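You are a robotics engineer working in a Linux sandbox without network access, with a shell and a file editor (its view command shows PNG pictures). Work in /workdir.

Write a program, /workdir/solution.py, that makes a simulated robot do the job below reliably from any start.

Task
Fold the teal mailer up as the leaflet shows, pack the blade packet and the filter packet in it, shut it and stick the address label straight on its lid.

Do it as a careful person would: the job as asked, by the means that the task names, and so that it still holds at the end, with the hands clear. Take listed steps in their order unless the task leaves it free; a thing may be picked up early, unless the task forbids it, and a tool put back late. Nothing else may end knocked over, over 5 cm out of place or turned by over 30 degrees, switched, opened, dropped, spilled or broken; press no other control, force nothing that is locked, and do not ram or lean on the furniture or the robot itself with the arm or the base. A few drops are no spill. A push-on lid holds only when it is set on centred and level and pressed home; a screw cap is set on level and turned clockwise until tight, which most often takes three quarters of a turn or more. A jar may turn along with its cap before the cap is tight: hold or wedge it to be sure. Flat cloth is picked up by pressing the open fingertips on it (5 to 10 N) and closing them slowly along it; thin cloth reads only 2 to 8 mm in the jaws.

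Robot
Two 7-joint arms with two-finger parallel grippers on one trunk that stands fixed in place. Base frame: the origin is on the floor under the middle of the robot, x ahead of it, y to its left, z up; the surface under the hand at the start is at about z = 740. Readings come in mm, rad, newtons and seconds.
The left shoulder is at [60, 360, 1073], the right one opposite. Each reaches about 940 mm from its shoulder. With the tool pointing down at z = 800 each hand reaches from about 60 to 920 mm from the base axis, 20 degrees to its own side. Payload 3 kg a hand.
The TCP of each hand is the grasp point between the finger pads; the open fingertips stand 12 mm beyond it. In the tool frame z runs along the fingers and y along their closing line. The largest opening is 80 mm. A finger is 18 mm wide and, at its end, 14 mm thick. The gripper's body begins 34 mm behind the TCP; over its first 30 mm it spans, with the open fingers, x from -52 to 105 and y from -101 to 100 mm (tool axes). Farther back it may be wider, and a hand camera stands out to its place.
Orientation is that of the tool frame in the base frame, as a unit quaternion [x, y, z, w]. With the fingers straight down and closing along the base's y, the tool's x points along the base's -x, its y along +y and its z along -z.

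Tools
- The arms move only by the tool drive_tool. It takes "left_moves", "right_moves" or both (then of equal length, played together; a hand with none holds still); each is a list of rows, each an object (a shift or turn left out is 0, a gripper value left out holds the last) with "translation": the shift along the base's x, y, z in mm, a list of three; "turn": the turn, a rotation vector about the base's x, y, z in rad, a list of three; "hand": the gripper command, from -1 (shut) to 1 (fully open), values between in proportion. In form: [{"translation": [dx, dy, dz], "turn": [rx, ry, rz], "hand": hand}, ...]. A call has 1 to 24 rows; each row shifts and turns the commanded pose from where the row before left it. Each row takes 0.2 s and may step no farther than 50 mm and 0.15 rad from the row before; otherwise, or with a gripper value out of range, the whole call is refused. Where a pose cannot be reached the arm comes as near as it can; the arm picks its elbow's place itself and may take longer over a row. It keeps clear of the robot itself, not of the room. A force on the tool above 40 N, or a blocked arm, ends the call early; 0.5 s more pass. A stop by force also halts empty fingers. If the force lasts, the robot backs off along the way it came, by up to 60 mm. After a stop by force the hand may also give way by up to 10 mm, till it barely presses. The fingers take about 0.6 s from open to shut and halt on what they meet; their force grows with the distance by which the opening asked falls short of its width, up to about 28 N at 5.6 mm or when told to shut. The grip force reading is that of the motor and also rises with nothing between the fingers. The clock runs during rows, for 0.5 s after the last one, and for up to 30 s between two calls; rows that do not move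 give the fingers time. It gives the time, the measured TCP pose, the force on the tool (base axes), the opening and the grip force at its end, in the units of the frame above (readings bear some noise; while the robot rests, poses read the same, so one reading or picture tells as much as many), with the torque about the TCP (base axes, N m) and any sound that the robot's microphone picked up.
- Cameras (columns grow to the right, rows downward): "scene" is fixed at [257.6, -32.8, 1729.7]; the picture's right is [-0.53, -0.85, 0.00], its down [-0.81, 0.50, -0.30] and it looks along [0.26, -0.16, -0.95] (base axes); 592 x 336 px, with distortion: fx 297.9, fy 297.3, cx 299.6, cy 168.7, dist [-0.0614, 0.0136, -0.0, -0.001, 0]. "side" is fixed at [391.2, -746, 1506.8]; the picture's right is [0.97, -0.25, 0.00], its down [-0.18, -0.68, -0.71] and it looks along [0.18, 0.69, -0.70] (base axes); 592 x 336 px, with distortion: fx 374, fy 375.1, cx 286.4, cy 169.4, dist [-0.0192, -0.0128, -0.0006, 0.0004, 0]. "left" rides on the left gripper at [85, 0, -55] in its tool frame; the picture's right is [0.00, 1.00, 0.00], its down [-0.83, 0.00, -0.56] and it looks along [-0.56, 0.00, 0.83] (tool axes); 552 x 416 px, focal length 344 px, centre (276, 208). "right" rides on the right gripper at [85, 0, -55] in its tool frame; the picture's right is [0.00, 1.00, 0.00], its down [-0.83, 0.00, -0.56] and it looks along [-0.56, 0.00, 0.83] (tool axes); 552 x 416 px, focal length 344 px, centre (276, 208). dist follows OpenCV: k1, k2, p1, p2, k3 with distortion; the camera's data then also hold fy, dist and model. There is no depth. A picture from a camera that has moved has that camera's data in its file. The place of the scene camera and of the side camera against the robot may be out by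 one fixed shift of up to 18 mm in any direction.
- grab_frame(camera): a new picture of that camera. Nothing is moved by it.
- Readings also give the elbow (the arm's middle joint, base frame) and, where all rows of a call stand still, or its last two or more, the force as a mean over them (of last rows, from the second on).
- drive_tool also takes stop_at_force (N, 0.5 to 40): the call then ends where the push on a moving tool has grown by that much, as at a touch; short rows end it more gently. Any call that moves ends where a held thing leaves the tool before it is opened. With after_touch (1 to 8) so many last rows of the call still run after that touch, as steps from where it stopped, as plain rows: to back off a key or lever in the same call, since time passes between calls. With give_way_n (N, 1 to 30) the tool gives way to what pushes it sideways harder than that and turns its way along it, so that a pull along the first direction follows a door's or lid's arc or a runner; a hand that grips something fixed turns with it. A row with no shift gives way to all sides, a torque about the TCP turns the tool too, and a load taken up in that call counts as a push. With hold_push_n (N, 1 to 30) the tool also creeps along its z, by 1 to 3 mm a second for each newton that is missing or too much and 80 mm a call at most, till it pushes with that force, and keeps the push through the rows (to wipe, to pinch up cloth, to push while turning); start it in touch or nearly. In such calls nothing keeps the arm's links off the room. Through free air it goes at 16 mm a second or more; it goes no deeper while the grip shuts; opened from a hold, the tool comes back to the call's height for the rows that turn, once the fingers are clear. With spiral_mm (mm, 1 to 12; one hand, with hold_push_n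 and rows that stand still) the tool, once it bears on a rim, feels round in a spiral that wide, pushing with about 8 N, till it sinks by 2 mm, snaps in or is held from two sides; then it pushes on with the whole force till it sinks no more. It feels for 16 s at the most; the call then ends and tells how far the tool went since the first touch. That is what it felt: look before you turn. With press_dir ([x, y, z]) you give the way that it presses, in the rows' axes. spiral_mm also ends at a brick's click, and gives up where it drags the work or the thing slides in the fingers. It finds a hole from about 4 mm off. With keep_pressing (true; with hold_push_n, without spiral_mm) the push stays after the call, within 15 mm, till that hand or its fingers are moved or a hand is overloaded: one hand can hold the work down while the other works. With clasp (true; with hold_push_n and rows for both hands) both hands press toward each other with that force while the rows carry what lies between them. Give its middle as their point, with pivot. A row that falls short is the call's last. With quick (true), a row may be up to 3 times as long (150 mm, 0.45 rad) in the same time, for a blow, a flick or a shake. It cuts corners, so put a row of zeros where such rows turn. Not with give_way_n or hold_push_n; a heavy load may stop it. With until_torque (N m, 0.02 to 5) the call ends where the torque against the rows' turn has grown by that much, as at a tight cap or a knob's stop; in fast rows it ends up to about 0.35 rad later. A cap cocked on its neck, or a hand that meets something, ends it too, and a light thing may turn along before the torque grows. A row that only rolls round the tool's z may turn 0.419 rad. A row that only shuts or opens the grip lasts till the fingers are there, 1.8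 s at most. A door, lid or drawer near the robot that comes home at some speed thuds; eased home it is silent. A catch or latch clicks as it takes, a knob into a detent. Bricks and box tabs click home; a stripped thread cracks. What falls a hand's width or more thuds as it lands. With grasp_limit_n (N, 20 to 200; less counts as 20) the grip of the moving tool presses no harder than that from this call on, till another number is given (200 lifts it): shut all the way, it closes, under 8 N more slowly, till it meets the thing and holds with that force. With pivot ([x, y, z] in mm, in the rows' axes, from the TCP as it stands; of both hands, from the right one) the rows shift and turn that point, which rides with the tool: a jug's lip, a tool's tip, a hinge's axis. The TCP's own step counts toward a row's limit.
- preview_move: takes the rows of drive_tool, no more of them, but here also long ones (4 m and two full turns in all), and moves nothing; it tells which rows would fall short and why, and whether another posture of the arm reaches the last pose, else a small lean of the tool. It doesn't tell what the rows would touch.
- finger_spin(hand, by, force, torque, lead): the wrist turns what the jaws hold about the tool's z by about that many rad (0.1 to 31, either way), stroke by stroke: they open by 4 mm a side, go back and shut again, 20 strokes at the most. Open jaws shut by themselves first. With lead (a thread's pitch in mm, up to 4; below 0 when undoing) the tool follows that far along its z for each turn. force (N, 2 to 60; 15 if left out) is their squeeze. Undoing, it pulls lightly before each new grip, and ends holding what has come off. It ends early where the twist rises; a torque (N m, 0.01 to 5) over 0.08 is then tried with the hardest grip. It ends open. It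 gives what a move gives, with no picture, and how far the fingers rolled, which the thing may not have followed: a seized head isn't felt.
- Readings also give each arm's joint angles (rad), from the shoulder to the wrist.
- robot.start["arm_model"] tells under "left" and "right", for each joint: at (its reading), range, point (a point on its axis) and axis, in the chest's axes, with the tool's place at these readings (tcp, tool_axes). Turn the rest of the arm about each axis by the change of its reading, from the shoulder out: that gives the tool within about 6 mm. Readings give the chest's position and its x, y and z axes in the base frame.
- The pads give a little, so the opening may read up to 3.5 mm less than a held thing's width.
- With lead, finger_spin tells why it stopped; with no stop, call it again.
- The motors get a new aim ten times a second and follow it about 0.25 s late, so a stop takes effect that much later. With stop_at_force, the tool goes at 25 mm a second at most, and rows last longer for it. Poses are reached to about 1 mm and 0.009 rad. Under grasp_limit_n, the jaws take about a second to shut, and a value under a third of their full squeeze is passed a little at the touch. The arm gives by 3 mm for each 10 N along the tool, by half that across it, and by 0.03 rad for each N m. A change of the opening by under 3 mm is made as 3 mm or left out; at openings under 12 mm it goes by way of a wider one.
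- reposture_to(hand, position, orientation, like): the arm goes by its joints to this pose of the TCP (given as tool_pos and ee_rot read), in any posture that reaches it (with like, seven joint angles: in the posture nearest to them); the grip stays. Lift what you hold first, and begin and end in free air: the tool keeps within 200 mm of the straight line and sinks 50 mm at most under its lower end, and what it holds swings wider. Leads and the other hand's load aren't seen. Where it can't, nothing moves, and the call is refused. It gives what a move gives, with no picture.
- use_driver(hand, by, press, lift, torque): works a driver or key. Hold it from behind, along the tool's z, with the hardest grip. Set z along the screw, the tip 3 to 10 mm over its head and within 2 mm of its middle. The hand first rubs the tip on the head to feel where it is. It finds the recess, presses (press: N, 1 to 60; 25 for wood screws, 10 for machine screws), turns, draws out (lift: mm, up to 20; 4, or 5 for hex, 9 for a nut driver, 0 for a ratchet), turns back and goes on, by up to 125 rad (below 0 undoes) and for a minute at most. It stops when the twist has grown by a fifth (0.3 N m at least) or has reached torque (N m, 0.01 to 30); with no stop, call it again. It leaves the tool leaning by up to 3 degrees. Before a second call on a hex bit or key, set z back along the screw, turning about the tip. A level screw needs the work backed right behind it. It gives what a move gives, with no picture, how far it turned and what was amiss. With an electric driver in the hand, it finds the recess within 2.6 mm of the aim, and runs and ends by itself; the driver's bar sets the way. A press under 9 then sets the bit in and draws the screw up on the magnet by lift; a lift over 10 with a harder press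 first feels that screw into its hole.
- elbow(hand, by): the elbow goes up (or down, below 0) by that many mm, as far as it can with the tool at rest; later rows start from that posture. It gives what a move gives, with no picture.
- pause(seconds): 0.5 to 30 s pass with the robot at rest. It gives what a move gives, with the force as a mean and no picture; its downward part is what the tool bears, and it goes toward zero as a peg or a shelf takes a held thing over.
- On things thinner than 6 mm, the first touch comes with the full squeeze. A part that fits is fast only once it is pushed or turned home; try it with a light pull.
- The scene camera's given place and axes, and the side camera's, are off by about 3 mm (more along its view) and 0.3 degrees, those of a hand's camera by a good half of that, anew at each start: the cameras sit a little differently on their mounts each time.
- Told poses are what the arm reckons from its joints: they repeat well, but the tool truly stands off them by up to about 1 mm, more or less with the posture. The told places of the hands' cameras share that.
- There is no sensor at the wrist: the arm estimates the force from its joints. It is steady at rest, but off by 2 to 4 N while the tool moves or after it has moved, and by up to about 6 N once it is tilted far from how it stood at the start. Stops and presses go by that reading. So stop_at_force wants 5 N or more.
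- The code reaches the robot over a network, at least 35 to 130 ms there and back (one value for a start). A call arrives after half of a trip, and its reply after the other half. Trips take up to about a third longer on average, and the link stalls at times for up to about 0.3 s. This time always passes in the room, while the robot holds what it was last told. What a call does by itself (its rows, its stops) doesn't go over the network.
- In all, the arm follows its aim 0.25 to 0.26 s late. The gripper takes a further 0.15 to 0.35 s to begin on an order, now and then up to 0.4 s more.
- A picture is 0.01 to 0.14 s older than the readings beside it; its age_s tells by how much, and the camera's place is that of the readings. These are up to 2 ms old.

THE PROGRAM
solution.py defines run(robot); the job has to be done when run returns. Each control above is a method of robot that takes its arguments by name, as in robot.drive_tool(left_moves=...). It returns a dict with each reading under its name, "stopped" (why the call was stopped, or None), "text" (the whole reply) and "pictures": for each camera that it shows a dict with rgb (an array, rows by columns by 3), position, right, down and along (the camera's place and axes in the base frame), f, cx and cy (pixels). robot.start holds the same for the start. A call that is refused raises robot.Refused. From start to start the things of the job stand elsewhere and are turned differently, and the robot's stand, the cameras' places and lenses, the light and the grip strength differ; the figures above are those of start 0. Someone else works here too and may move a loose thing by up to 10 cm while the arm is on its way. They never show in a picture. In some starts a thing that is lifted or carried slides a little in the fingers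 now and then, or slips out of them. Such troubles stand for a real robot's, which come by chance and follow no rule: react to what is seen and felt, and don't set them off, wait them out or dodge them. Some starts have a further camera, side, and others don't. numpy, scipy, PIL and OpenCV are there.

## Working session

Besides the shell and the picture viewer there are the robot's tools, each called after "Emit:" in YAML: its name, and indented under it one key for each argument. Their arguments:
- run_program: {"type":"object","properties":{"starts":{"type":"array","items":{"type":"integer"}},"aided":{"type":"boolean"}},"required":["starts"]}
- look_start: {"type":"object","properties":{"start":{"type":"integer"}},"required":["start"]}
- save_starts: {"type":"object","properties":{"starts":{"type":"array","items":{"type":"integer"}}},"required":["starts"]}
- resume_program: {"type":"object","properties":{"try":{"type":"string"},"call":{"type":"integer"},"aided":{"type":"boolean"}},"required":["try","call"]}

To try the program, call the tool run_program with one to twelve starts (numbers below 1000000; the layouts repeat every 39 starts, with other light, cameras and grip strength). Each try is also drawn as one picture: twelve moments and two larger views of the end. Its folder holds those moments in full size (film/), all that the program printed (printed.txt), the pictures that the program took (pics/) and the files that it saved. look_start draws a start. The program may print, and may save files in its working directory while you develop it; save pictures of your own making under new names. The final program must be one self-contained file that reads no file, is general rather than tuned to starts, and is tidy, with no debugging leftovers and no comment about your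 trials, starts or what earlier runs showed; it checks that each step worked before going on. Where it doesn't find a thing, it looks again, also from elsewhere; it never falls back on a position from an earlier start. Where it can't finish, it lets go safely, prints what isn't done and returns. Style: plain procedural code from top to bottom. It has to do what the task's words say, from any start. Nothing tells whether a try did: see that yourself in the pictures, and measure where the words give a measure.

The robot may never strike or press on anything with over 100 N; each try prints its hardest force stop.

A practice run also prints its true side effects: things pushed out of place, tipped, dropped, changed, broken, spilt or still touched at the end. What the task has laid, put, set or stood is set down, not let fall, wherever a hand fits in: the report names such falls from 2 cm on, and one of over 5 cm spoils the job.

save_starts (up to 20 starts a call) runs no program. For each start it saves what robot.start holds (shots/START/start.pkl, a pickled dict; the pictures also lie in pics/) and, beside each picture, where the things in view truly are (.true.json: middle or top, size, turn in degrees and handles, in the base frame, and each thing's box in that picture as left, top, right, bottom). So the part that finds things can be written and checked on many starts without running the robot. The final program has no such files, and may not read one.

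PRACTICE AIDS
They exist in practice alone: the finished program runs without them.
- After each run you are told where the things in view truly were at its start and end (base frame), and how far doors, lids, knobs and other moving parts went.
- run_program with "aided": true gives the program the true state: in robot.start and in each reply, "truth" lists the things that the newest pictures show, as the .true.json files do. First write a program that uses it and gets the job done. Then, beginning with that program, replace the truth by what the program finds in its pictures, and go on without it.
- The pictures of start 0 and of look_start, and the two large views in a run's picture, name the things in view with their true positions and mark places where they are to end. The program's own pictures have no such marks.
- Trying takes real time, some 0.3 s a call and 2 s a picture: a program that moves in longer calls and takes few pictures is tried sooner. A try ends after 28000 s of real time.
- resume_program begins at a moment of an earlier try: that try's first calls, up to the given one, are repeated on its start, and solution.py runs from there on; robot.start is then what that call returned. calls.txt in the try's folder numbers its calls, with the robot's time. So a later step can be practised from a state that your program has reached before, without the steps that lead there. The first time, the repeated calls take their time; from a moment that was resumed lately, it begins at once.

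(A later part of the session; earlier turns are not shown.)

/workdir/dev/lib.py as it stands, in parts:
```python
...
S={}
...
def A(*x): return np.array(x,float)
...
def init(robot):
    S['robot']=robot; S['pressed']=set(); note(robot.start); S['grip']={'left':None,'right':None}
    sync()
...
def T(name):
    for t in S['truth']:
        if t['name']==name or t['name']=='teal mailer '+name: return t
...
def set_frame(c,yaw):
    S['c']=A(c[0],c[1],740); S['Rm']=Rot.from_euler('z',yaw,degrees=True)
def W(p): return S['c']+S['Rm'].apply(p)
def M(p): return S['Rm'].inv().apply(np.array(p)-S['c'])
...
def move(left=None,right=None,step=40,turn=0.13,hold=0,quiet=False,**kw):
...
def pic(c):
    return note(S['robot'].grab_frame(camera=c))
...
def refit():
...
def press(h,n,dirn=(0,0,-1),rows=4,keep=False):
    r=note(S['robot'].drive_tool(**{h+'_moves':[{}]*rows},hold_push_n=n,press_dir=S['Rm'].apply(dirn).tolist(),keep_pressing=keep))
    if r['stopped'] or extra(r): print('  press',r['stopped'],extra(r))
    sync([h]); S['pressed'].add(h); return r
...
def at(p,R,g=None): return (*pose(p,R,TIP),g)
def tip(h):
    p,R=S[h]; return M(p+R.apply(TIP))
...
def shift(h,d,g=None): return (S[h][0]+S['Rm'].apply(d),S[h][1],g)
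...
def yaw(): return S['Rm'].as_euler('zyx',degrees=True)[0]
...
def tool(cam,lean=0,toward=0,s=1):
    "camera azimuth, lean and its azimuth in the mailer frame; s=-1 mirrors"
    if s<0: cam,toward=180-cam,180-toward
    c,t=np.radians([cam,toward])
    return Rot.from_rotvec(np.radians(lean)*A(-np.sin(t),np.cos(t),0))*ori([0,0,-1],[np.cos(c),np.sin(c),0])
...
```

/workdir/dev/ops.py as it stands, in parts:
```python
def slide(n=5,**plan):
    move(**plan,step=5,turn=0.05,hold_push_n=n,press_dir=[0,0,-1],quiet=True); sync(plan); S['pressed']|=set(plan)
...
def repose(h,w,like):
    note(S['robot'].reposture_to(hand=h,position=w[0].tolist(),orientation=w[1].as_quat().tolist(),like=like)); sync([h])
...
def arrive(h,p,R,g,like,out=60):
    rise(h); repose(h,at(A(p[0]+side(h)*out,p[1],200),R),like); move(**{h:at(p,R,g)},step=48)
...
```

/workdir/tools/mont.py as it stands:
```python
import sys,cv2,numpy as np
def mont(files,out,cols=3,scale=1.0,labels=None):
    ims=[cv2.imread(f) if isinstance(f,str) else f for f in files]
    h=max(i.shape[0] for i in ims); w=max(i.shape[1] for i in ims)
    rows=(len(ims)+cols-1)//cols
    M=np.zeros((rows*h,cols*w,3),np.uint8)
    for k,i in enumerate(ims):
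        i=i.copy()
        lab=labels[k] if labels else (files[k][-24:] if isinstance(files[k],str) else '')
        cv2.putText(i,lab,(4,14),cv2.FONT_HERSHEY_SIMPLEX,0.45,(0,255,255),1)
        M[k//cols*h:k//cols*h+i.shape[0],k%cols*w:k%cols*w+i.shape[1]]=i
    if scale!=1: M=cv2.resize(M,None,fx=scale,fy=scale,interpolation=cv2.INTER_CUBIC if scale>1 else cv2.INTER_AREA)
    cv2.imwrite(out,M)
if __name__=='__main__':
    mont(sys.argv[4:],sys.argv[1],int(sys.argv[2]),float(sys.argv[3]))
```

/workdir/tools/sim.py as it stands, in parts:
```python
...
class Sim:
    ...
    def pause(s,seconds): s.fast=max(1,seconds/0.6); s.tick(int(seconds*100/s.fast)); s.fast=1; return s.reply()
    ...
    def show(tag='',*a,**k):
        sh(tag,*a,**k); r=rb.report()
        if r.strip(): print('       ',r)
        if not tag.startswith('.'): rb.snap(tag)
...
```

```bash
cd /workdir; cat > dev/e2.py <<'E'
def lab(tag,c='right'):
    pic(c); l=T('address label'); print('   label',tag,l and (np.round(M(l['centre']),1).tolist(),round(l['yaw']-yaw()),l['tilt'],l['foot_top_z']))
def run(robot):
    init(robot); pic('scene'); refit(); c,yw=W((20,1,0)),yaw()+180; l=T('address label'); S['q']=0
    set_frame(l['centre'],l['yaw'])
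    th=40; n=A(0,np.sin(np.radians(th)),np.cos(np.radians(th))); R=Rot.from_rotvec(np.radians(-30)*n)*tool(0,90-th,-90)
    repose('right',at(A(0,-70,200),R),[0.1,0.4,0.1,2.3,-2.1,0.6,0.9]); show('near',['right'])
    move(right=at(A(0,-50,90),R,24)); move(right=[at(A(0,-50,75),R),at(A(0,-22,75),R)],step=10,hold=1); show('under',['right']); lab('under')
    move(right=[at(A(0,-25.5,77.5),R,12),at(A(0,-29,80),R,0)],step=2,hold=4); show('pinched',['right'])
    def peel(s,z): L=13.5+s; return at(A(0,-14+s-L*0.766,z+L*0.643),R)
    move(right=[peel(s,75) for s in(10,70)],step=5); move(right=shift('right',[0,0,50]))
    set_frame(c,yw); Rl=tool(90,35,90)
    repose('left',at(A(-30,60,200),Rl),[0.3,0.9,0.3,1.3,0.1,1.4,-2.6])
    move(right=at(A(0,-12,160),R),step=30,hold=2); show('above'); lab('above'); lab('above','left')
    move(right=at(A(0,-12,108),R),step=10,hold=2); lab('106')
    move(right=at(A(0,-25,78),R),left=at(A(0,30,110),Rl,0),step=3,hold=2); lab('laid')
    move(left=[at(A(0,18,80),Rl),at(A(0,18,66),Rl)],step=8); press('left',10,rows=6,keep=True); show('pressed'); lab('pressed')
    pic('side')
    move(right=shift('right',7*n,14),hold=4); show('open'); lab('open')
    for k in range(4): move(right=shift('right',[0,-5,0]),step=1.5,hold=2); show('back'); lab('back')
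    move(right=shift('right',[0,-25,0]),step=3,hold=1); lab('back35'); pic('side')
    move(right=shift('right',[0,-20,40])); lab('up'); pause(3); lab('up','side')
    move(left=shift('left',[0,0,15]),step=3,hold=2); lab('left off'); lab('left off','left')
    move(left=shift('left',[0,0,60]),step=10,hold=2); lab('left off'); lab('left off','left')
E
tools/mk dev/e2.py
```

```text
(no output)
```

Emit:
resume_program:
  try: "038_start31"
  call: 263
  aided: true

```text
start 31: the program crashed; ended at 616 s after 1 calls; force stops 0; side effects: none; picture: runs/043_start31/film.png
truly, at the start (base frame, mm): teal mailer middle [595.0, -122.0, 741.0], turned -90.0 degrees; blade packet middle [574.0, 214.0, 748.0], turned 47.0 degrees; teal mailer inside top [599.0, -122.0, 743.0], turned -90.0 degrees; filter packet middle [721.0, 181.0, 748.0], turned -72.0 degrees; address label middle [614.0, -404.0, 815.0], turned -94.0 degrees; teal mailer right front ear middle [514.0, -231.0, 741.0], turned to -0.0 degrees (shut 90.0, open 0.0); teal mailer right outer wall middle [595.0, -240.0, 741.0], turned to -0.0 degrees (shut 90.0, open 0.0); teal mailer right wall top middle [596.0, -272.0, 741.0], turned to 0.0 degrees (shut 90.0, open 0.0); teal mailer right inner wall middle [596.0, -304.0, 741.0], turned to 0.0 degrees (shut 90.0, open 0.0); teal mailer left inner wall middle [594.0, 59.0, 741.0], turned to 0.0 degrees (shut 90.0, open 0.0); teal mailer front wall middle [512.0, -123.0, 741.0], turned to 0.0 degrees (shut 90.0, open 0.0); teal mailer left wall top middle [594.0, 28.0, 741.0], turned to 0.0 degrees (shut 90.0, open 0.0); label feeder middle [659.0, -407.0, 777.0], turned -94.0 degrees; teal mailer left front ear middle [512.0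, -14.0, 741.0], turned to -0.0 degrees (shut 90.0, open 0.0); teal mailer right back ear middle [677.0, -230.0, 741.0], turned to 0.0 degrees (shut 90.0, open 0.0); teal mailer left outer wall middle [594.0, -5.0, 741.0], turned to -0.0 degrees (shut 90.0, open 0.0)
truly, at the end (base frame, mm): blade packet middle [588.0, 202.0, 748.0], turned 29.0 degrees; filter packet middle [720.0, 189.0, 748.0], turned -77.0 degrees; address label middle [614.0, -404.0, 815.0], turned -94.0 degrees; teal mailer left wall top middle [530.0, -122.0, 800.0], turned to 89.1 degrees (shut 90.0, open 0.0); red charging lead middle [603.0, 355.0, 743.0]; label feeder middle [659.0, -407.0, 777.0], turned -94.0 degrees; teal mailer left outer wall middle [530.0, -126.0, 771.0], turned to 89.5 degrees (shut 90.0, open 0.0); teal mailer left lid wing middle [530.0, -113.0, 776.0], turned to 93.9 degrees (shut 90.0, open 0.0); teal mailer left inner wall middle [530.0, -119.0, 771.0], turned to 90.2 degrees (shut 90.0, open 0.0); red charging lead middle [603.0, 463.0, 743.0]; teal mailer right wall top middle [542.0, 48.0, 800.0], turned to 88.8 degrees (shut 90.0, open 0.0); yellow charging plug middle [724.0, 331.0, 746.0], turned -90.0 degrees; teal mailer lid middle [535.0, -37.0, 797.0], turned to 91.5 degrees (shut 90.0, open 0.0); yellow charging plug middle [724.0, 379.0, 746.0], turned -90.0 degrees; teal mailer right outer wall middle [542.0, 51.0, 771.0], turned to 89.5 degrees (shut 90.0, open 0.0); teal mailer right inner wall middle [541.0, 44.0, 771.0], turned to 90.5 degrees (shut 90.0, open 0.0)
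truly, parts that move: teal mailer right front ear turns from 90 (shut) to 0 (open) degrees: -0 at the start, -0 to -0 on the way, -0 at the end; teal mailer right outer wall turns from 90 (shut) to 0 (open) degrees: -0 at the start, -0 to 89.5 on the way, 89.5 at the end; teal mailer right wall top turns from 90 (shut) to 0 (open) degrees: 0 at the start, 0 to 88.8 on the way, 88.8 at the end; teal mailer right inner wall turns from 90 (shut) to 0 (open) degrees: 0 at the start, 0 to 90.5 on the way, 90.5 at the end; teal mailer left inner wall turns from 90 (shut) to 0 (open) degrees: 0 at the start, 0 to 90.2 on the way, 90.2 at the end; teal mailer front wall turns from 90 (shut) to 0 (open) degrees: 0 at the start, 0 to 0 on the way, 0 at the end; teal mailer left wall top turns from 90 (shut) to 0 (open) degrees: 0 at the start, 0 to 89.1 on the way, 89.1 at the end; teal mailer left front ear turns from 90 (shut) to 0 (open) degrees: -0 at the start, -0 to -0 on the way, -0 at the end
Traceback (most recent call last):
  File "solution.py", line 371, in run
    init(robot); pic('scene'); refit(); c,yw=W((20,1,0)),yaw()+180; l=T('address label'); S['q']=0
                               ~~~~~^^
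  File "solution.py", line 96, in refit
    m=T('teal mailer'); yaw=m['yaw']
                            ~^^^^^^^
TypeError: 'NoneType' object is not subscriptable
```

```bash
cd /workdir; sed -i "s/init(robot); pic('scene'); refit(); c,yw/init(robot); pic('scene'); set_frame((536,-37),86); c,yw/" dev/e2.py; tools/mk dev/e2.py
```

```text
(no output)
```

Emit:
resume_program:
  try: "038_start31"
  call: 263
  aided: true

```text
start 31: the program ran to its end; ended at 674 s after 44 calls; force stops 1, the hardest at 40 N; side effects: none; picture: runs/044_start31/film.png
truly, at the start (base frame, mm): teal mailer middle [595.0, -122.0, 741.0], turned -90.0 degrees; blade packet middle [574.0, 214.0, 748.0], turned 47.0 degrees; teal mailer inside top [599.0, -122.0, 743.0], turned -90.0 degrees; filter packet middle [721.0, 181.0, 748.0], turned -72.0 degrees; address label middle [614.0, -404.0, 815.0], turned -94.0 degrees; teal mailer right front ear middle [514.0, -231.0, 741.0], turned to -0.0 degrees (shut 90.0, open 0.0); teal mailer right outer wall middle [595.0, -240.0, 741.0], turned to -0.0 degrees (shut 90.0, open 0.0); teal mailer right wall top middle [596.0, -272.0, 741.0], turned to 0.0 degrees (shut 90.0, open 0.0); teal mailer right inner wall middle [596.0, -304.0, 741.0], turned to 0.0 degrees (shut 90.0, open 0.0); teal mailer left inner wall middle [594.0, 59.0, 741.0], turned to 0.0 degrees (shut 90.0, open 0.0); teal mailer front wall middle [512.0, -123.0, 741.0], turned to 0.0 degrees (shut 90.0, open 0.0); teal mailer left wall top middle [594.0, 28.0, 741.0], turned to 0.0 degrees (shut 90.0, open 0.0); label feeder middle [659.0, -407.0, 777.0], turned -94.0 degrees; teal mailer left front ear middle [512.0, -14.0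, 741.0], turned to -0.0 degrees (shut 90.0, open 0.0); teal mailer right back ear middle [677.0, -230.0, 741.0], turned to 0.0 degrees (shut 90.0, open 0.0); teal mailer left outer wall middle [594.0, -5.0, 741.0], turned to -0.0 degrees (shut 90.0, open 0.0)
truly, at the end (base frame, mm): teal mailer middle [536.0, -38.0, 741.0], turned 86.0 degrees; blade packet middle [588.0, 202.0, 748.0], turned 29.0 degrees; filter packet middle [720.0, 189.0, 748.0], turned -77.0 degrees; address label middle [533.0, -17.0, 799.0], turned -95.0 degrees; teal mailer lid middle [535.0, -38.0, 797.0], turned to 91.5 degrees (shut 90.0, open 0.0); teal mailer right wall top middle [541.0, 47.0, 800.0], turned to 88.7 degrees (shut 90.0, open 0.0); teal mailer back wall middle [482.0, -34.0, 771.0], turned to 91.0 degrees (shut 90.0, open 0.0); teal mailer front wall middle [590.0, -41.0, 770.0], turned to 89.3 degrees (shut 90.0, open 0.0); teal mailer tuck flap middle [587.0, -41.0, 769.0], turned to 88.0 degrees (shut 90.0, open 0.0); teal mailer right lid wing middle [540.0, 38.0, 776.0], turned to 94.0 degrees (shut 90.0, open 0.0); teal mailer right inner wall middle [541.0, 44.0, 771.0], turned to 90.6 degrees (shut 90.0, open 0.0); teal mailer right front ear middle [572.0, 45.0, 769.0], turned to 89.5 degrees (shut 90.0, open 0.0); teal mailer right outer wall middle [542.0, 51.0, 771.0], turned to 89.5 degrees (shut 90.0, open 0.0); teal mailer left wall top middle [530.0, -123.0, 800.0], turned to 89.1 degrees (shut 90.0, open 0.0); teal mailer left lid wing middle [530.0, -113.0, 776.0], turned to 93.9 degrees (shut 90.0, open 0.0); teal mailer left inner wall middle [530.0, -119.0, 771.0], turned to 90.2 degrees (shut 90.0, open 0.0)
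truly, parts that move: teal mailer right front ear turns from 90 (shut) to 0 (open) degrees: -0 at the start, -0 to 89.5 on the way, 89.5 at the end; teal mailer right outer wall turns from 90 (shut) to 0 (open) degrees: -0 at the start, -0 to 89.5 on the way, 89.5 at the end; teal mailer right wall top turns from 90 (shut) to 0 (open) degrees: 0 at the start, 0 to 88.8 on the way, 88.7 at the end; teal mailer right inner wall turns from 90 (shut) to 0 (open) degrees: 0 at the start, 0 to 90.6 on the way, 90.6 at the end; teal mailer left inner wall turns from 90 (shut) to 0 (open) degrees: 0 at the start, 0 to 90.2 on the way, 90.2 at the end; teal mailer front wall turns from 90 (shut) to 0 (open) degrees: 0 at the start, 0 to 89.3 on the way, 89.3 at the end; teal mailer left wall top turns from 90 (shut) to 0 (open) degrees: 0 at the start, 0 to 89.1 on the way, 89.1 at the end; teal mailer left front ear turns from 90 (shut) to 0 (open) degrees: -0 at the start, -0 to -0 on the way, -0 at the end
limit 
624.7 pinched | r tip[0.1, -24.3, 79.8] F[-1.3, 1.0, 2.1] g0.2 | liw=90 low=90 lwt=89 riw=90 row=90 rwt=89
636.7 above | l tip[-29.8, 60.0, 200.0] F[-0.8, -0.3, 1.1] g50.4 | r tip[-0.9, -11.0, 160.7] F[-1.4, 3.0, 1.4] g0.5 | bw=91 fw=89 liw=90 low=90 lwt=89 lid=92 riw=90 row=90 rwt=89
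   label above ([-0.5, 7.6, 143.0], -1, 44, [857.0, 909.0])
   label above ([-0.5, 7.6, 143.0], -1, 44, [857.0, 909.0])
   label 106 ([-0.5, 7.6, 91.0], -1, 43, [805.0, 857.0])
   label laid ([-0.0, 0.6, 72.0], -1, 20, [797.0, 826.0])
651.6 pressed | l tip[-0.9, 19.5, 63.2] F[-5.0, -4.1, 12.0] g0.0 | r tip[0.3, -23.6, 77.6] F[-0.7, 3.4, 1.8] g0.5 | bw=91 fw=89 liw=90 llw=94 low=90 lwt=89 lid=92 riw=90 rlw=94 row=90 rwt=89
   label pressed ([-0.0, 0.6, 71.0], -1, 25, [797.0, 826.0])
653.4 open | l tip[-0.7, 19.8, 63.1] F[-3.9, -2.4, 9.3] g0.0 | r tip[0.8, -20.0, 83.7] F[-1.5, 2.8, -0.1] g14.4 | bw=91 fw=89 liw=90 llw=94 low=90 lwt=89 lid=91 riw=90 rlw=94 row=90 rwt=89
   label open ([-0.0, 0.6, 71.0], -1, 26, [797.0, 825.0])
655.3 back | l tip[-0.6, 19.9, 63.1] F[-3.0, -0.7, 8.6] g0.0 | r tip[0.4, -24.9, 83.8] F[-2.8, 5.3, 0.5] g14.4 | bw=91 fw=89 liw=90 llw=94 low=90 lwt=89 lid=91 riw=90 rlw=94 row=90 rwt=89
   label back ([0.0, -0.4, 70.0], -1, 23, [797.0, 823.0])
657.2 back | l tip[-0.6, 19.9, 63.1] F[-3.5, -1.4, 11.1] g0.0 | r tip[0.0, -29.7, 84.0] F[-1.6, 3.0, 0.6] g14.4 | box[21, 1, 1] y86.0 t0 | bw=91 fw=89 liw=90 llw=94 low=90 lwt=89 lid=91 riw=91 rlw=94 row=90 rwt=89
   label back ([0.0, -0.4, 69.0], -1, 21, [797.0, 820.0])
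659.2 back | l tip[-0.6, 19.9, 63.1] F[-3.0, -1.2, 9.7] g0.0 | r tip[-0.1, -34.2, 84.2] F[-1.4, 2.8, 0.6] g14.4 | box[21, 1, 1] y86.0 t0 | bw=91 fw=89 liw=90 llw=94 low=90 lwt=89 lid=91 riw=91 rlw=94 row=90 rwt=89
   label back ([0.1, -1.4, 67.0], -1, 17, [797.0, 817.0])
661.1 back | l tip[-0.6, 19.9, 63.1] F[-2.9, -0.9, 8.9] g0.0 | r tip[0.2, -39.3, 83.7] F[-1.1, 2.8, 0.8] g14.4 | box[21, 1, 1] y86.0 t0 | bw=91 fw=89 liw=90 llw=94 low=90 lwt=89 lid=91 riw=91 rlw=94 row=90 rwt=89
   label back ([0.3, -3.4, 60.0], -1, 7, [797.0, 804.0])
   label back35 ([0.3, -3.4, 60.0], -1, 7, [797.0, 804.0])
   label up ([0.3, -3.4, 60.0], -1, 7, [797.0, 804.0])
   label up ([0.3, -3.4, 60.0], -1, 7, [797.0, 804.0])
   label left off ([0.3, -3.4, 59.0], -1, 2, [797.0, 801.0])
   label left off ([0.3, -3.4, 59.0], -1, 2, [797.0, 801.0])
   label left off ([0.3, -3.4, 59.0], -1, 2, [797.0, 801.0])
   label left off ([0.3, -3.4, 59.0], -1, 2, [797.0, 801.0])
```

```bash
cd /workdir; head -12 runs/044_start31/printed.txt; python3 tools/mont.py out/m.png 3 0.9 $(ls runs/044_start31/pics/*right.png | tail -14 | awk 'NR==1||NR==3||NR==4||NR==5||NR==8||NR==9||NR==14') $(ls runs/044_start31/pics/*left.png | tail -3 | awk 'NR!=2')
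```

```text
620.1 near | r tip[-0.2, -69.9, 200.1] F[-2.2, 2.0, 0.2] g0.0 | liw=90 llw=94 low=90 lwt=89 riw=90 row=90 rwt=89
623.1 under | r tip[0.4, -22.2, 75.3] F[-2.0, 0.5, 1.3] g24.0 | liw=90 llw=94 low=90 lwt=89 riw=90 row=90 rwt=89
   label under ([0.0, 0.0, 75.0], 0, 1, [814.0, 816.0])
  STOP stopped in row 5 (right hand): the force on the tool passed its limit 
624.7 pinched | r tip[0.1, -24.3, 79.8] F[-1.3, 1.0, 2.1] g0.2 | liw=90 low=90 lwt=89 riw=90 row=90 rwt=89
636.7 above | l tip[-29.8, 60.0, 200.0] F[-0.8, -0.3, 1.1] g50.4 | r tip[-0.9, -11.0, 160.7] F[-1.4, 3.0, 1.4] g0.5 | bw=91 fw=89 liw=90 low=90 lwt=89 lid=92 riw=90 row=90 rwt=89
   label above ([-0.5, 7.6, 143.0], -1, 44, [857.0, 909.0])
   label above ([-0.5, 7.6, 143.0], -1, 44, [857.0, 909.0])
   label 106 ([-0.5, 7.6, 91.0], -1, 43, [805.0, 857.0])
   label laid ([-0.0, 0.6, 72.0], -1, 20, [797.0, 826.0])
651.6 pressed | l tip[-0.9, 19.5, 63.2] F[-5.0, -4.1, 12.0] g0.0 | r tip[0.3, -23.6, 77.6] F[-0.7, 3.4, 1.8] g0.5 | bw=91 fw=89 liw=90 llw=94 low=90 lwt=89 lid=92 riw=90 rlw=94 row=90 rwt=89
   label pressed ([-0.0, 0.6, 71.0], -1, 25, [797.0, 826.0])
```

View /workdir/out/m.png

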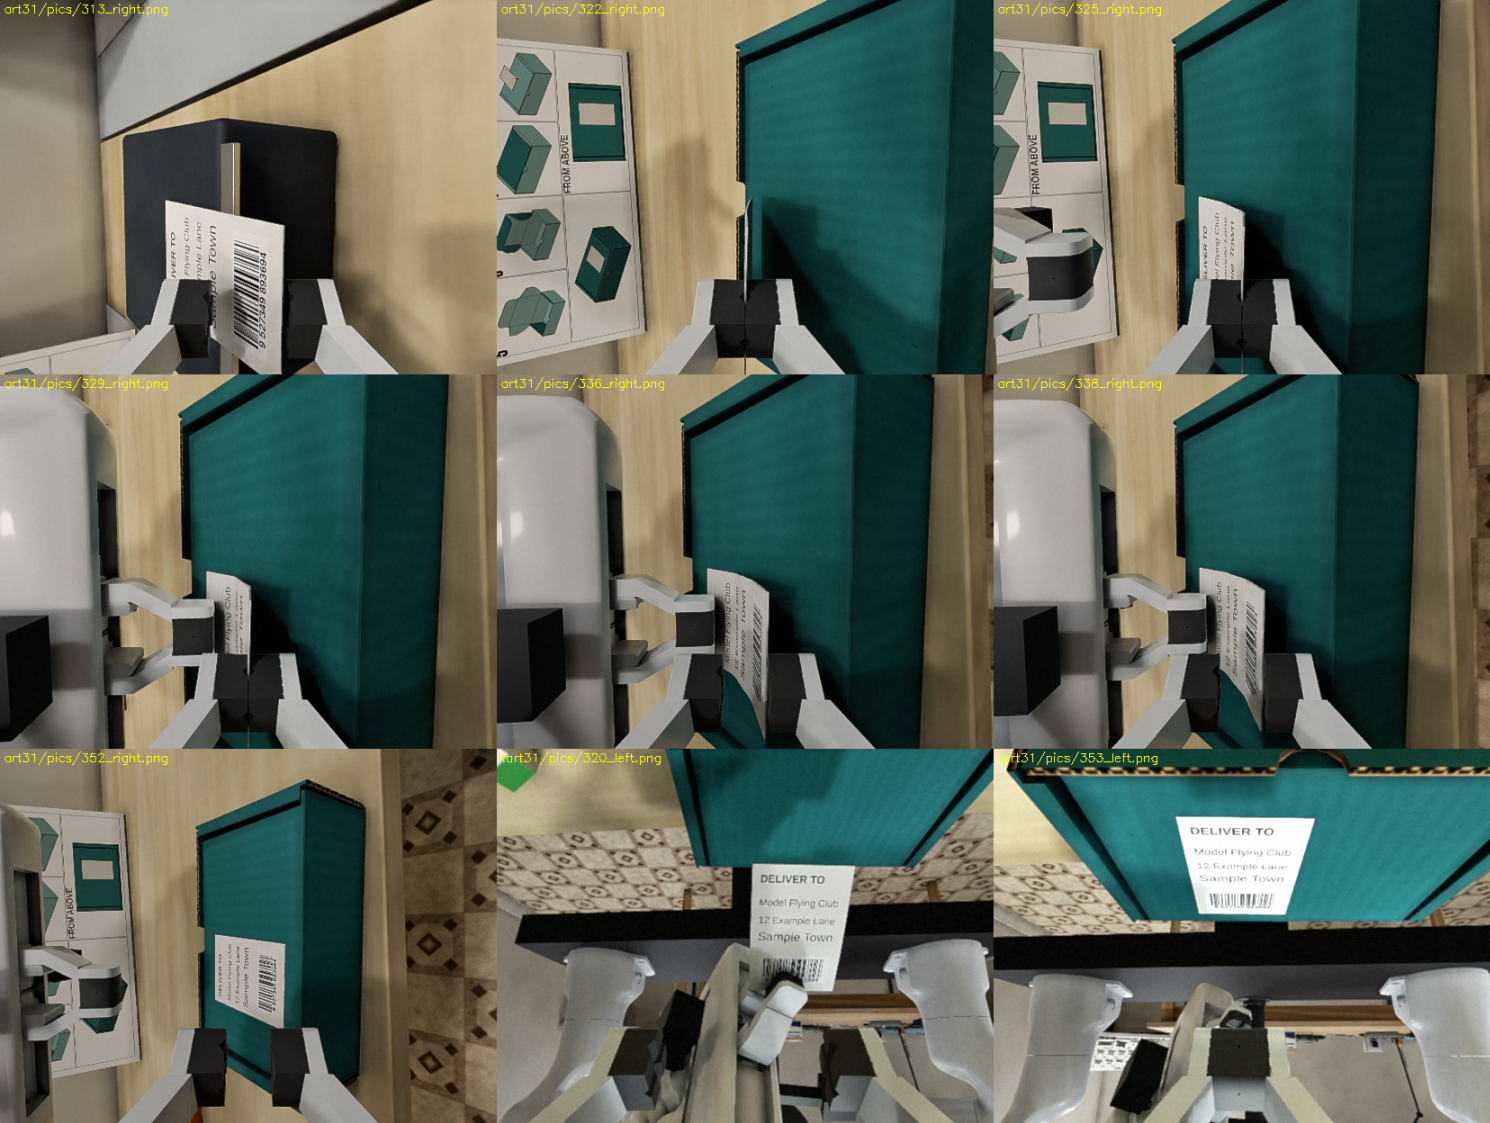

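```bash
cd /workdir; cat > dev/e2.py <<'E'
def lab(tag,c='right'):
    pic(c); l=T('address label'); print('   label',tag,l and (np.round(M(l['centre']),1).tolist(),round(l['yaw']-yaw()),l['tilt'],l['foot_top_z']))
def run(robot):
    init(robot); pic('scene'); set_frame((536,-37),86); c,yw=W((20,1,0)),yaw()+180; l=T('address label'); S['q']=0
    set_frame(l['centre'],l['yaw'])
    th=40; n=A(0,np.sin(np.radians(th)),np.cos(np.radians(th))); R=Rot.from_rotvec(np.radians(-30)*n)*tool(0,90-th,-90)
    repose('right',at(A(0,-70,200),R),[0.1,0.4,0.1,2.3,-2.1,0.6,0.9])
    move(right=at(A(0,-50,90),R,24)); move(right=[at(A(0,-50,75),R),at(A(0,-22,75),R)],step=10,hold=1); show('under',['right'])
    move(right=at(A(0,-24,79),R),step=3,hold=1); lab('lifted')
    move(right=at(A(0,-24,79),R,0),hold=4); show('pinched',['right']); lab('pinched')
    for p in((-22,84),(-17,92),(-10,103),(0,125)): move(right=at(A(0,*p),R),step=2,hold=1); show('peel',['right']); lab('peel')
    move(right=shift('right',[0,0,50]))
    set_frame(c,yw); Rl=tool(90,35,90)
    repose('left',at(A(-30,60,200),Rl),[0.3,0.9,0.3,1.3,0.1,1.4,-2.6])
    move(right=at(A(0,-8,160),R),step=30,hold=2); show('above'); lab('above','left')
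    move(right=at(A(0,-8,106),R),step=10)
    move(right=at(A(0,-20,78),R),left=at(A(0,30,110),Rl,0),step=4,hold=2); lab('laid')
    move(left=[at(A(0,20,80),Rl),at(A(0,20,66),Rl)],step=8); press('left',10,rows=6,keep=True); show('pressed'); lab('pressed')
    move(right=shift('right',7*n,14),hold=4)
    move(right=[shift('right',[0,-30,0]),shift('right',[10,-60,50])],step=4); lab('off')
    move(left=shift('left',[0,0,40]),step=10)
    Ra=tool(0,48,0,1); p=A(20+79,-30,67.5)
    arrive('right',p+A(10,0,50),Ra,0,[-0.7,0.8,1.1,2.1,-0.2,0.7,-1.3],out=40); move(right=at(p+A(0,0,3),Ra),step=15); press('right',14,rows=6,keep=True); show('held')
    for u in(0,-10,10):
        move(left=[at(A(u,27,75),Rl),at(A(u,27,65),Rl)],step=10); press('left',7); slide(7,left=at(A(u,-43,tip('left')[2]+1.5),Rl)); show('wiped'); move(left=shift('left',[0,0,12]),step=6)
    move(left=shift('left',[0,40,80]),right=shift('right',[20,0,60]),step=15); lab('end','left'); show('end')
E
tools/mk dev/e2.py
```

```text
(no output)
```

Emit:
resume_program:
  try: "038_start31"
  call: 263
  aided: true

```text
start 31: the program ran to its end; ended at 701 s after 50 calls; force stops 1, the hardest at 40 N; side effects: none; picture: runs/045_start31/film.png
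truly, at the start (base frame, mm): teal mailer middle [595.0, -122.0, 741.0], turned -90.0 degrees; blade packet middle [574.0, 214.0, 748.0], turned 47.0 degrees; teal mailer inside top [599.0, -122.0, 743.0], turned -90.0 degrees; filter packet middle [721.0, 181.0, 748.0], turned -72.0 degrees; address label middle [614.0, -404.0, 815.0], turned -94.0 degrees; teal mailer right front ear middle [514.0, -231.0, 741.0], turned to -0.0 degrees (shut 90.0, open 0.0); teal mailer right outer wall middle [595.0, -240.0, 741.0], turned to -0.0 degrees (shut 90.0, open 0.0); teal mailer right wall top middle [596.0, -272.0, 741.0], turned to 0.0 degrees (shut 90.0, open 0.0); teal mailer right inner wall middle [596.0, -304.0, 741.0], turned to 0.0 degrees (shut 90.0, open 0.0); teal mailer left inner wall middle [594.0, 59.0, 741.0], turned to 0.0 degrees (shut 90.0, open 0.0); teal mailer front wall middle [512.0, -123.0, 741.0], turned to 0.0 degrees (shut 90.0, open 0.0); teal mailer left wall top middle [594.0, 28.0, 741.0], turned to 0.0 degrees (shut 90.0, open 0.0); label feeder middle [659.0, -407.0, 777.0], turned -94.0 degrees; teal mailer left front ear middle [512.0, -14.0, 741.0], turned to -0.0 degrees (shut 90.0, open 0.0); teal mailer right back ear middle [677.0, -230.0, 741.0], turned to 0.0 degrees (shut 90.0, open 0.0); teal mailer left outer wall middle [594.0, -5.0, 741.0], turned to -0.0 degrees (shut 90.0, open 0.0)
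truly, at the end (base frame, mm): teal mailer middle [99.0, -437.0, 60.0], turned -125.0 degrees; blade packet middle [588.0, 202.0, 748.0], turned 29.0 degrees; teal mailer inside top [96.0, -435.0, 58.0], turned -125.0 degrees; filter packet middle [720.0, 189.0, 748.0], turned -77.0 degrees; address label middle [90.0, -454.0, 0.0], turned 55.0 degrees; label feeder middle [659.0, -407.0, 777.0], turned -94.0 degrees; red charging lead middle [603.0, 355.0, 743.0]; mailer leaflet middle [970.0, -42.0, 885.0], turned -87.0 degrees; yellow charging plug middle [724.0, 331.0, 746.0], turned -90.0 degrees
truly, parts that move: teal mailer right front ear turns from 90 (shut) to 0 (open) degrees: -0 at the start, -0 to -0 on the way, -0 at the end; teal mailer right outer wall turns from 90 (shut) to 0 (open) degrees: -0 at the start, -0 to 89.5 on the way, 89.5 at the end; teal mailer right wall top turns from 90 (shut) to 0 (open) degrees: 0 at the start, 0 to 88.8 on the way, 88.7 at the end; teal mailer right inner wall turns from 90 (shut) to 0 (open) degrees: 0 at the start, 0 to 90.6 on the way, 90.6 at the end; teal mailer left inner wall turns from 90 (shut) to 0 (open) degrees: 0 at the start, 0 to 90.2 on the way, 84.7 at the end; teal mailer front wall turns from 90 (shut) to 0 (open) degrees: 0 at the start, 0 to 89.4 on the way, 89.4 at the end; teal mailer left wall top turns from 90 (shut) to 0 (open) degrees: 0 at the start, 0 to 94.6 on the way, 94.6 at the end; teal mailer left front ear turns from 90 (shut) to 0 (open) degrees: -0 at the start, -0 to -0 on the way, -0 at the end
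 F[-1.6, 1.0, 6.0] g0.5 | liw=90 low=90 lwt=89 riw=90 row=90 rwt=89
   label pinched ([-1.3, 3.9, 83.0], -1, 0, [815.0, 831.0])
627.1 peel | r tip[-1.4, -23.1, 85.0] F[-2.0, -3.0, 8.4] g0.5 | liw=90 low=90 lwt=89 riw=90 row=90 rwt=89
   label peel ([-1.3, 3.9, 83.0], -1, 0, [815.0, 832.0])
629.1 peel | r tip[0.9, -16.4, 91.2] F[-0.1, 0.9, 0.2] g0.5 | liw=90 low=90 lwt=89 riw=90 row=90 rwt=89
   label peel ([0.3, 10.0, 86.0], 0, 14, [815.0, 838.0])
631.4 peel | r tip[0.5, -9.7, 102.1] F[-0.8, 1.6, 0.0] g0.5 | liw=90 low=90 lwt=89 riw=90 row=90 rwt=89
   label peel ([-0.1, 16.0, 92.0], -1, 25, [815.0, 849.0])
634.9 peel | r tip[2.0, 0.9, 124.0] F[-2.0, 4.9, 0.3] g0.5 | liw=90 low=90 lwt=89 riw=90 row=90 rwt=89
   label peel ([1.5, 21.2, 105.0], -1, 44, [819.0, 871.0])
644.0 above | l tip[-30.3, 60.0, 199.9] F[-1.6, -0.2, -1.1] g50.4 | r tip[1.3, -7.2, 158.7] F[-0.3, 3.4, 1.7] g0.5 | bw=91 fw=89 liw=90 low=90 lwt=89 lid=92 riw=90 row=90 rwt=89
   label above ([1.1, 12.7, 139.0], -1, 44, [853.0, 905.0])
   label laid ([1.5, 7.7, 70.0], -1, 17, [797.0, 824.0])
656.3 pressed | l tip[-0.1, 19.9, 63.2] F[-2.1, -1.8, 9.4] g0.0 | r tip[2.6, -19.0, 77.6] F[-1.8, 1.2, 0.8] g0.5 | bw=91 fw=89 liw=90 llw=94 low=90 lwt=89 lid=92 riw=91 rlw=94 row=90 rwt=89
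   label pressed ([1.5, 7.7, 70.0], 0, 22, [797.0, 824.0])
   label off ([1.8, 3.7, 61.0], 0, 9, [797.0, 805.0])
674.6 held | l tip[-0.4, 18.9, 98.6] F[-1.6, 0.3, -1.0] g0.0 | r tip[98.9, -29.6, 67.5] F[-1.9, -1.9, 14.2] g0.0 | box[21, 1, 1] y86.0 t0 | bw=91 fw=89 liw=90 llw=94 low=90 lwt=89 lid=91 riw=91 rlw=94 row=90 rwt=89
680.8 wiped | l tip[-0.6, -39.2, 64.4] F[-0.9, 9.0, 8.8] g0.0 | r tip[98.8, -31.5, 65.0] F[-2.4, -4.5, 12.9] g0.0 | box[21, -24, 1] y101.0 t0 | bw=91 fw=89 liw=86 llw=93 low=90 lwt=94 lid=92 riw=91 rlw=94 row=90 rwt=89
689.0 wiped | l tip[-12.9, -39.0, 61.9] F[-5.8, 6.5, 8.1] g0.0 | r tip[99.8, -30.3, 66.3] F[2.6, -2.9, 13.8] g0.0 | box[36, -68, 1] y130.0 t0 | bw=91 fw=89 liw=85 llw=93 low=90 lwt=95 lid=92 riw=91 rlw=94 row=90 rwt=89
697.6 wiped | l tip[8.4, -39.2, 36.6] F[-3.5, 8.6, 2.4] g0.0 | r tip[99.7, -30.7, 66.1] F[1.0, -3.6, 13.3] g0.0 | box[64, -94, 1] y156.0 t0 | bw=91 fw=89 liw=85 llw=93 low=90 lwt=95 lid=92 riw=91 rlw=94 row=90 rwt=89
  SHORT left [ 0.9 -4.7 -3.4] 0.021 []
   label end ([467.1, -414.8, -740.0], 149, 180, [0.0, 1.0])
700.4 end | l tip[11.0, -3.6, 126.4] F[-1.2, -0.3, -0.1] g0.0 | r tip[118.6, -29.6, 122.3] F[-0.9, -1.1, -0.3] g0.0 | box[450, -407, -680] y-125.0 t180 |
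```

```bash
cd /workdir; cut -c1-170 runs/045_start31/printed.txt
```

```text
623.3 under | r tip[0.3, -21.4, 74.9] F[-1.7, -0.1, 2.1] g24.0 | liw=90 llw=94 low=90 lwt=89 riw=90 row=90 rwt=89
   label lifted ([0.0, 0.0, 76.0], 0, 0, [815.0, 816.0])
  STOP stopped in row 2 (right hand): the force on the tool passed its limit 
625.8 pinched | r tip[-1.4, -23.3, 85.0] F[-1.6, 1.0, 6.0] g0.5 | liw=90 low=90 lwt=89 riw=90 row=90 rwt=89
   label pinched ([-1.3, 3.9, 83.0], -1, 0, [815.0, 831.0])
627.1 peel | r tip[-1.4, -23.1, 85.0] F[-2.0, -3.0, 8.4] g0.5 | liw=90 low=90 lwt=89 riw=90 row=90 rwt=89
   label peel ([-1.3, 3.9, 83.0], -1, 0, [815.0, 832.0])
629.1 peel | r tip[0.9, -16.4, 91.2] F[-0.1, 0.9, 0.2] g0.5 | liw=90 low=90 lwt=89 riw=90 row=90 rwt=89
   label peel ([0.3, 10.0, 86.0], 0, 14, [815.0, 838.0])
631.4 peel | r tip[0.5, -9.7, 102.1] F[-0.8, 1.6, 0.0] g0.5 | liw=90 low=90 lwt=89 riw=90 row=90 rwt=89
   label peel ([-0.1, 16.0, 92.0], -1, 25, [815.0, 849.0])
634.9 peel | r tip[2.0, 0.9, 124.0] F[-2.0, 4.9, 0.3] g0.5 | liw=90 low=90 lwt=89 riw=90 row=90 rwt=89
   label peel ([1.5, 21.2, 105.0], -1, 44, [819.0, 871.0])
644.0 above | l tip[-30.3, 60.0, 199.9] F[-1.6, -0.2, -1.1] g50.4 | r tip[1.3, -7.2, 158.7] F[-0.3, 3.4, 1.7] g0.5 | bw=91 fw=89 liw=90 low=90 lwt=89 lid=92 riw=90 row=90
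   label above ([1.1, 12.7, 139.0], -1, 44, [853.0, 905.0])
   label laid ([1.5, 7.7, 70.0], -1, 17, [797.0, 824.0])
656.3 pressed | l tip[-0.1, 19.9, 63.2] F[-2.1, -1.8, 9.4] g0.0 | r tip[2.6, -19.0, 77.6] F[-1.8, 1.2, 0.8] g0.5 | bw=91 fw=89 liw=90 llw=94 low=90 lwt=89 lid=92 riw=91 r
   label pressed ([1.5, 7.7, 70.0], 0, 22, [797.0, 824.0])
   label off ([1.8, 3.7, 61.0], 0, 9, [797.0, 805.0])
674.6 held | l tip[-0.4, 18.9, 98.6] F[-1.6, 0.3, -1.0] g0.0 | r tip[98.9, -29.6, 67.5] F[-1.9, -1.9, 14.2] g0.0 | box[21, 1, 1] y86.0 t0 | bw=91 fw=89 liw=90 llw=94 low=
680.8 wiped | l tip[-0.6, -39.2, 64.4] F[-0.9, 9.0, 8.8] g0.0 | r tip[98.8, -31.5, 65.0] F[-2.4, -4.5, 12.9] g0.0 | box[21, -24, 1] y101.0 t0 | bw=91 fw=89 liw=86 llw=93 
689.0 wiped | l tip[-12.9, -39.0, 61.9] F[-5.8, 6.5, 8.1] g0.0 | r tip[99.8, -30.3, 66.3] F[2.6, -2.9, 13.8] g0.0 | box[36, -68, 1] y130.0 t0 | bw=91 fw=89 liw=85 llw=93 
697.6 wiped | l tip[8.4, -39.2, 36.6] F[-3.5, 8.6, 2.4] g0.0 | r tip[99.7, -30.7, 66.1] F[1.0, -3.6, 13.3] g0.0 | box[64, -94, 1] y156.0 t0 | bw=91 fw=89 liw=85 llw=93 lo
  SHORT left [ 0.9 -4.7 -3.4] 0.021 []
   label end ([467.1, -414.8, -740.0], 149, 180, [0.0, 1.0])
700.4 end | l tip[11.0, -3.6, 126.4] F[-1.2, -0.3, -0.1] g0.0 | r tip[118.6, -29.6, 122.3] F[-0.9, -1.1, -0.3] g0.0 | box[450, -407, -680] y-125.0 t180 | 
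```

```bash
cd /workdir; cat > dev/e2.py <<'E'
def lab(tag,c='right'):
    pic(c); l=T('address label'); print('   label',tag,l and (np.round(M(l['centre']),1).tolist(),round(l['yaw']-yaw()),l['tilt'],l['foot_top_z']))
def run(robot):
    init(robot); pic('scene'); set_frame((536,-37),86); c,yw=W((20,1,0)),yaw()+180; l=T('address label'); S['q']=0
    set_frame(l['centre'],l['yaw'])
    th=40; n=A(0,np.sin(np.radians(th)),np.cos(np.radians(th))); R=Rot.from_rotvec(np.radians(-30)*n)*tool(0,90-th,-90)
    repose('right',at(A(0,-70,200),R),[0.1,0.4,0.1,2.3,-2.1,0.6,0.9])
    move(right=at(A(0,-50,90),R,24)); move(right=[at(A(0,-50,75),R),at(A(0,-22,75),R)],step=10,hold=1); show('under',['right'])
    move(right=at(A(0,-22,83),R),step=3,hold=1); lab('lifted')
    move(right=at(A(0,-22,83),R,0),hold=6,grasp_limit_n=20); show('pinched',['right']); lab('pinched')
    for p in((-21,87),(-20,92),(-17,103),(-10,125)): move(right=at(A(0,*p),R),step=2,hold=1); show('peel',['right']); lab('peel')
    move(right=shift('right',[0,0,50]))
    set_frame(c,yw); Rl=tool(90,35,90)
    repose('left',at(A(-30,60,200),Rl),[0.3,0.9,0.3,1.3,0.1,1.4,-2.6])
    move(right=at(A(0,-9,160),R),step=30,hold=2); lab('above','left')
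    move(right=at(A(0,-9,106),R),step=10)
    move(right=at(A(0,-21,78),R),left=at(A(0,30,110),Rl,0),step=4,hold=2); lab('laid')
    move(left=[at(A(0,20,80),Rl),at(A(0,20,66),Rl)],step=8); press('left',10,rows=6,keep=True); show('pressed'); lab('pressed')
    move(right=shift('right',7*n,14),hold=4)
    move(right=[shift('right',[0,-30,0]),shift('right',[10,-60,50])],step=4); lab('off')
    move(left=shift('left',[0,0,20]),right=shift('right',[150,0,100]),step=20); Rl=tool(90,10,90)
    for v in(19,31,6,-6,-19,-31):
        for u in(-10,10):
            z=58-v/38+1.5; move(left=[shift('left',[0,0,4]),at(A(u,v-7,z+5),Rl),at(A(u,v-7,z+2),Rl)],step=20); press('left',8,rows=3); show('dab',['left'])
    move(left=shift('left',[0,0,80]),step=15); lab('end','left'); show('end')
E
tools/mk dev/e2.py
```

```text
(no output)
```

Emit:
resume_program:
  try: "038_start31"
  call: 263
  aided: true

```text
start 31: the program ran to its end; ended at 701 s after 57 calls; force stops 0; side effects: none; picture: runs/046_start31/film.png
truly, at the start (base frame, mm): teal mailer middle [595.0, -122.0, 741.0], turned -90.0 degrees; blade packet middle [574.0, 214.0, 748.0], turned 47.0 degrees; teal mailer inside top [599.0, -122.0, 743.0], turned -90.0 degrees; filter packet middle [721.0, 181.0, 748.0], turned -72.0 degrees; address label middle [614.0, -404.0, 815.0], turned -94.0 degrees; teal mailer right front ear middle [514.0, -231.0, 741.0], turned to -0.0 degrees (shut 90.0, open 0.0); teal mailer right outer wall middle [595.0, -240.0, 741.0], turned to -0.0 degrees (shut 90.0, open 0.0); teal mailer right wall top middle [596.0, -272.0, 741.0], turned to 0.0 degrees (shut 90.0, open 0.0); teal mailer right inner wall middle [596.0, -304.0, 741.0], turned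 to 0.0 degrees (shut 90.0, open 0.0); teal mailer left inner wall middle [594.0, 59.0, 741.0], turned to 0.0 degrees (shut 90.0, open 0.0); teal mailer front wall middle [512.0, -123.0, 741.0], turned to 0.0 degrees (shut 90.0, open 0.0); teal mailer left wall top middle [594.0, 28.0, 741.0], turned to 0.0 degrees (shut 90.0, open 0.0); label feeder middle [659.0, -407.0, 777.0], turned -94.0 degrees; teal mailer left front ear middle [512.0, -14.0, 741.0], turned to -0.0 degrees (shut 90.0, open 0.0); teal mailer right back ear middle [677.0, -230.0, 741.0], turned to 0.0 degrees (shut 90.0, open 0.0); teal mailer left outer wall middle [594.0, -5.0, 741.0], turned to -0.0 degrees (shut 90.0, open 0.0)
truly, at the end (base frame, mm): blade packet middle [588.0, 202.0, 748.0], turned 29.0 degrees; filter packet middle [720.0, 189.0, 748.0], turned -77.0 degrees; address label middle [526.0, -18.0, 799.0], turned -92.0 degrees; teal mailer lid middle [527.0, -38.0, 797.0], turned to 91.5 degrees (shut 90.0, open 0.0); teal mailer right wall top middle [533.0, 47.0, 800.0], turned to 88.7 degrees (shut 90.0, open 0.0); teal mailer back wall middle [474.0, -35.0, 771.0], turned to 91.1 degrees (shut 90.0, open 0.0); teal mailer right lid wing middle [531.0, 38.0, 776.0], turned to 94.0 degrees (shut 90.0, open 0.0); teal mailer left wall top middle [523.0, -123.0, 800.0], turned to 89.1 degrees (shut 90.0, open 0.0); teal mailer right inner wall middle [532.0, 43.0, 771.0], turned to 90.6 degrees (shut 90.0, open 0.0); teal mailer right outer wall middle [533.0, 51.0, 771.0], turned to 89.5 degrees (shut 90.0, open 0.0); teal mailer left lid wing middle [522.0, -113.0, 776.0], turned to 93.8 degrees (shut 90.0, open 0.0); teal mailer front wall middle [582.0, -41.0, 770.0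], turned to 89.3 degrees (shut 90.0, open 0.0); teal mailer left inner wall middle [523.0, -119.0, 771.0], turned to 90.2 degrees (shut 90.0, open 0.0); teal mailer left outer wall middle [523.0, -126.0, 771.0], turned to 89.5 degrees (shut 90.0, open 0.0); label feeder middle [659.0, -407.0, 777.0], turned -94.0 degrees; red charging lead middle [603.0, 355.0, 743.0]
truly, parts that move: teal mailer right front ear turns from 90 (shut) to 0 (open) degrees: -0 at the start, -0 to -0 on the way, -0 at the end; teal mailer right outer wall turns from 90 (shut) to 0 (open) degrees: -0 at the start, -0 to 89.5 on the way, 89.5 at the end; teal mailer right wall top turns from 90 (shut) to 0 (open) degrees: 0 at the start, 0 to 88.8 on the way, 88.7 at the end; teal mailer right inner wall turns from 90 (shut) to 0 (open) degrees: 0 at the start, 0 to 90.6 on the way, 90.6 at the end; teal mailer left inner wall turns from 90 (shut) to 0 (open) degrees: 0 at the start, 0 to 90.2 on the way, 90.2 at the end; teal mailer front wall turns from 90 (shut) to 0 (open) degrees: 0 at the start, 0 to 89.3 on the way, 89.3 at the end; teal mailer left wall top turns from 90 (shut) to 0 (open) degrees: 0 at the start, 0 to 89.1 on the way, 89.1 at the end; teal mailer left front ear turns from 90 (shut) to 0 (open) degrees: -0 at the start, -0 to -0 on the way, -0 at the end
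 63.3] F[-4.2, -2.2, 10.9] g0.0 | r tip[0.6, -20.7, 78.0] F[-2.5, 5.1, -1.9] g0.5 | bw=91 fw=89 liw=90 llw=94 low=90 lwt=89 lid=91 riw=91 rlw=94 row=90 rwt=89
   label pressed ([0.9, 1.7, 72.0], 1, 29, [797.0, 827.0])
   label off ([1.2, -2.3, 61.0], 1, 8, [797.0, 804.0])
670.2 dab | l tip[-9.6, 11.9, 60.0] F[-2.2, 0.7, 8.4] g0.0 | box[21, 1, 1] y86.0 t0 | bw=91 fw=89 liw=90 llw=94 low=90 lwt=89 lid=91 riw=91 rlw=94 row=90 rwt=89
672.6 dab | l tip[10.4, 11.6, 60.1] F[-4.2, -2.1, 7.5] g0.0 | box[21, 1, 1] y86.0 t0 | bw=91 fw=89 liw=90 llw=94 low=90 lwt=89 lid=91 riw=91 rlw=94 row=90 rwt=89
675.3 dab | l tip[-10.4, 24.4, 59.7] F[-0.9, -1.6, 7.6] g0.0 | box[19, 2, 1] y86.0 t0 | bw=91 fw=89 liw=90 llw=94 low=90 lwt=89 lid=91 riw=91 rlw=94 row=90 rwt=89
677.9 dab | l tip[10.1, 23.9, 59.6] F[-3.2, 0.1, 7.6] g0.0 | box[22, 3, 1] y86.0 t0 | bw=91 fw=89 liw=90 llw=94 low=90 lwt=89 lid=91 riw=91 rlw=94 row=90 rwt=89
680.5 dab | l tip[-10.0, -1.3, 60.6] F[-2.9, -0.3, 7.6] g0.0 | box[20, 0, 1] y86.0 t0 | bw=91 fw=89 liw=90 llw=94 low=90 lwt=89 lid=92 riw=91 rlw=94 row=90 rwt=89
682.9 dab | l tip[10.5, -1.5, 60.7] F[-3.9, -2.1, 8.0] g0.0 | box[24, 0, 1] y86.0 t0 | bw=91 fw=89 liw=90 llw=94 low=90 lwt=89 lid=91 riw=91 rlw=94 row=90 rwt=89
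685.5 dab | l tip[-10.7, -13.0, 61.1] F[-3.3, -1.0, 7.7] g0.0 | box[24, 0, 1] y86.0 t0 | bw=91 fw=89 liw=90 llw=94 low=90 lwt=89 lid=91 riw=91 rlw=94 row=90 rwt=89
688.1 dab | l tip[10.5, -11.9, 61.2] F[-3.8, -0.1, 7.9] g0.0 | box[28, 2, 1] y86.0 t0 | bw=91 fw=89 liw=90 llw=94 low=90 lwt=89 lid=91 riw=91 rlw=94 row=90 rwt=89
690.7 dab | l tip[-10.0, -26.3, 61.6] F[0.6, 0.1, 7.6] g0.0 | box[17, -6, 1] y86.0 t0 | bw=91 fw=89 liw=90 llw=94 low=90 lwt=89 lid=92 riw=91 rlw=94 row=90 rwt=89
693.4 dab | l tip[10.1, -26.4, 61.7] F[-4.6, -0.5, 7.8] g0.0 | box[21, -6, 1] y87.0 t0 | bw=91 fw=89 liw=90 llw=94 low=90 lwt=89 lid=92 riw=91 rlw=94 row=90 rwt=89
696.0 dab | l tip[-10.8, -37.6, 62.1] F[0.1, 2.2, 6.6] g0.0 | box[19, -7, 1] y87.0 t0 | bw=91 fw=89 liw=90 llw=94 low=90 lwt=89 lid=92 riw=91 rlw=94 row=90 rwt=89
698.9 dab | l tip[10.3, -38.2, 62.0] F[-3.7, -1.9, 8.0] g0.0 | box[22, -7, 1] y87.0 t0 | bw=91 fw=89 liw=90 llw=94 low=90 lwt=89 lid=92 riw=91 rlw=94 row=90 rwt=89
   label end ([1.7, -10.3, 59.0], 2, 2, [797.0, 801.0])
700.7 end | l tip[9.7, -39.0, 138.3] F[-1.5, 2.4, -1.9] g0.0 | r tip[160.4, -75.2, 232.8] F[-1.7, 3.1, -0.2] g14.4 | box[22, -7, 1] y87.0 t0 | bw=91 fw=89 liw=90 llw=94 low=90 lwt=89 lid=92 riw=91 rlw=94 row=90 rwt=89
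```

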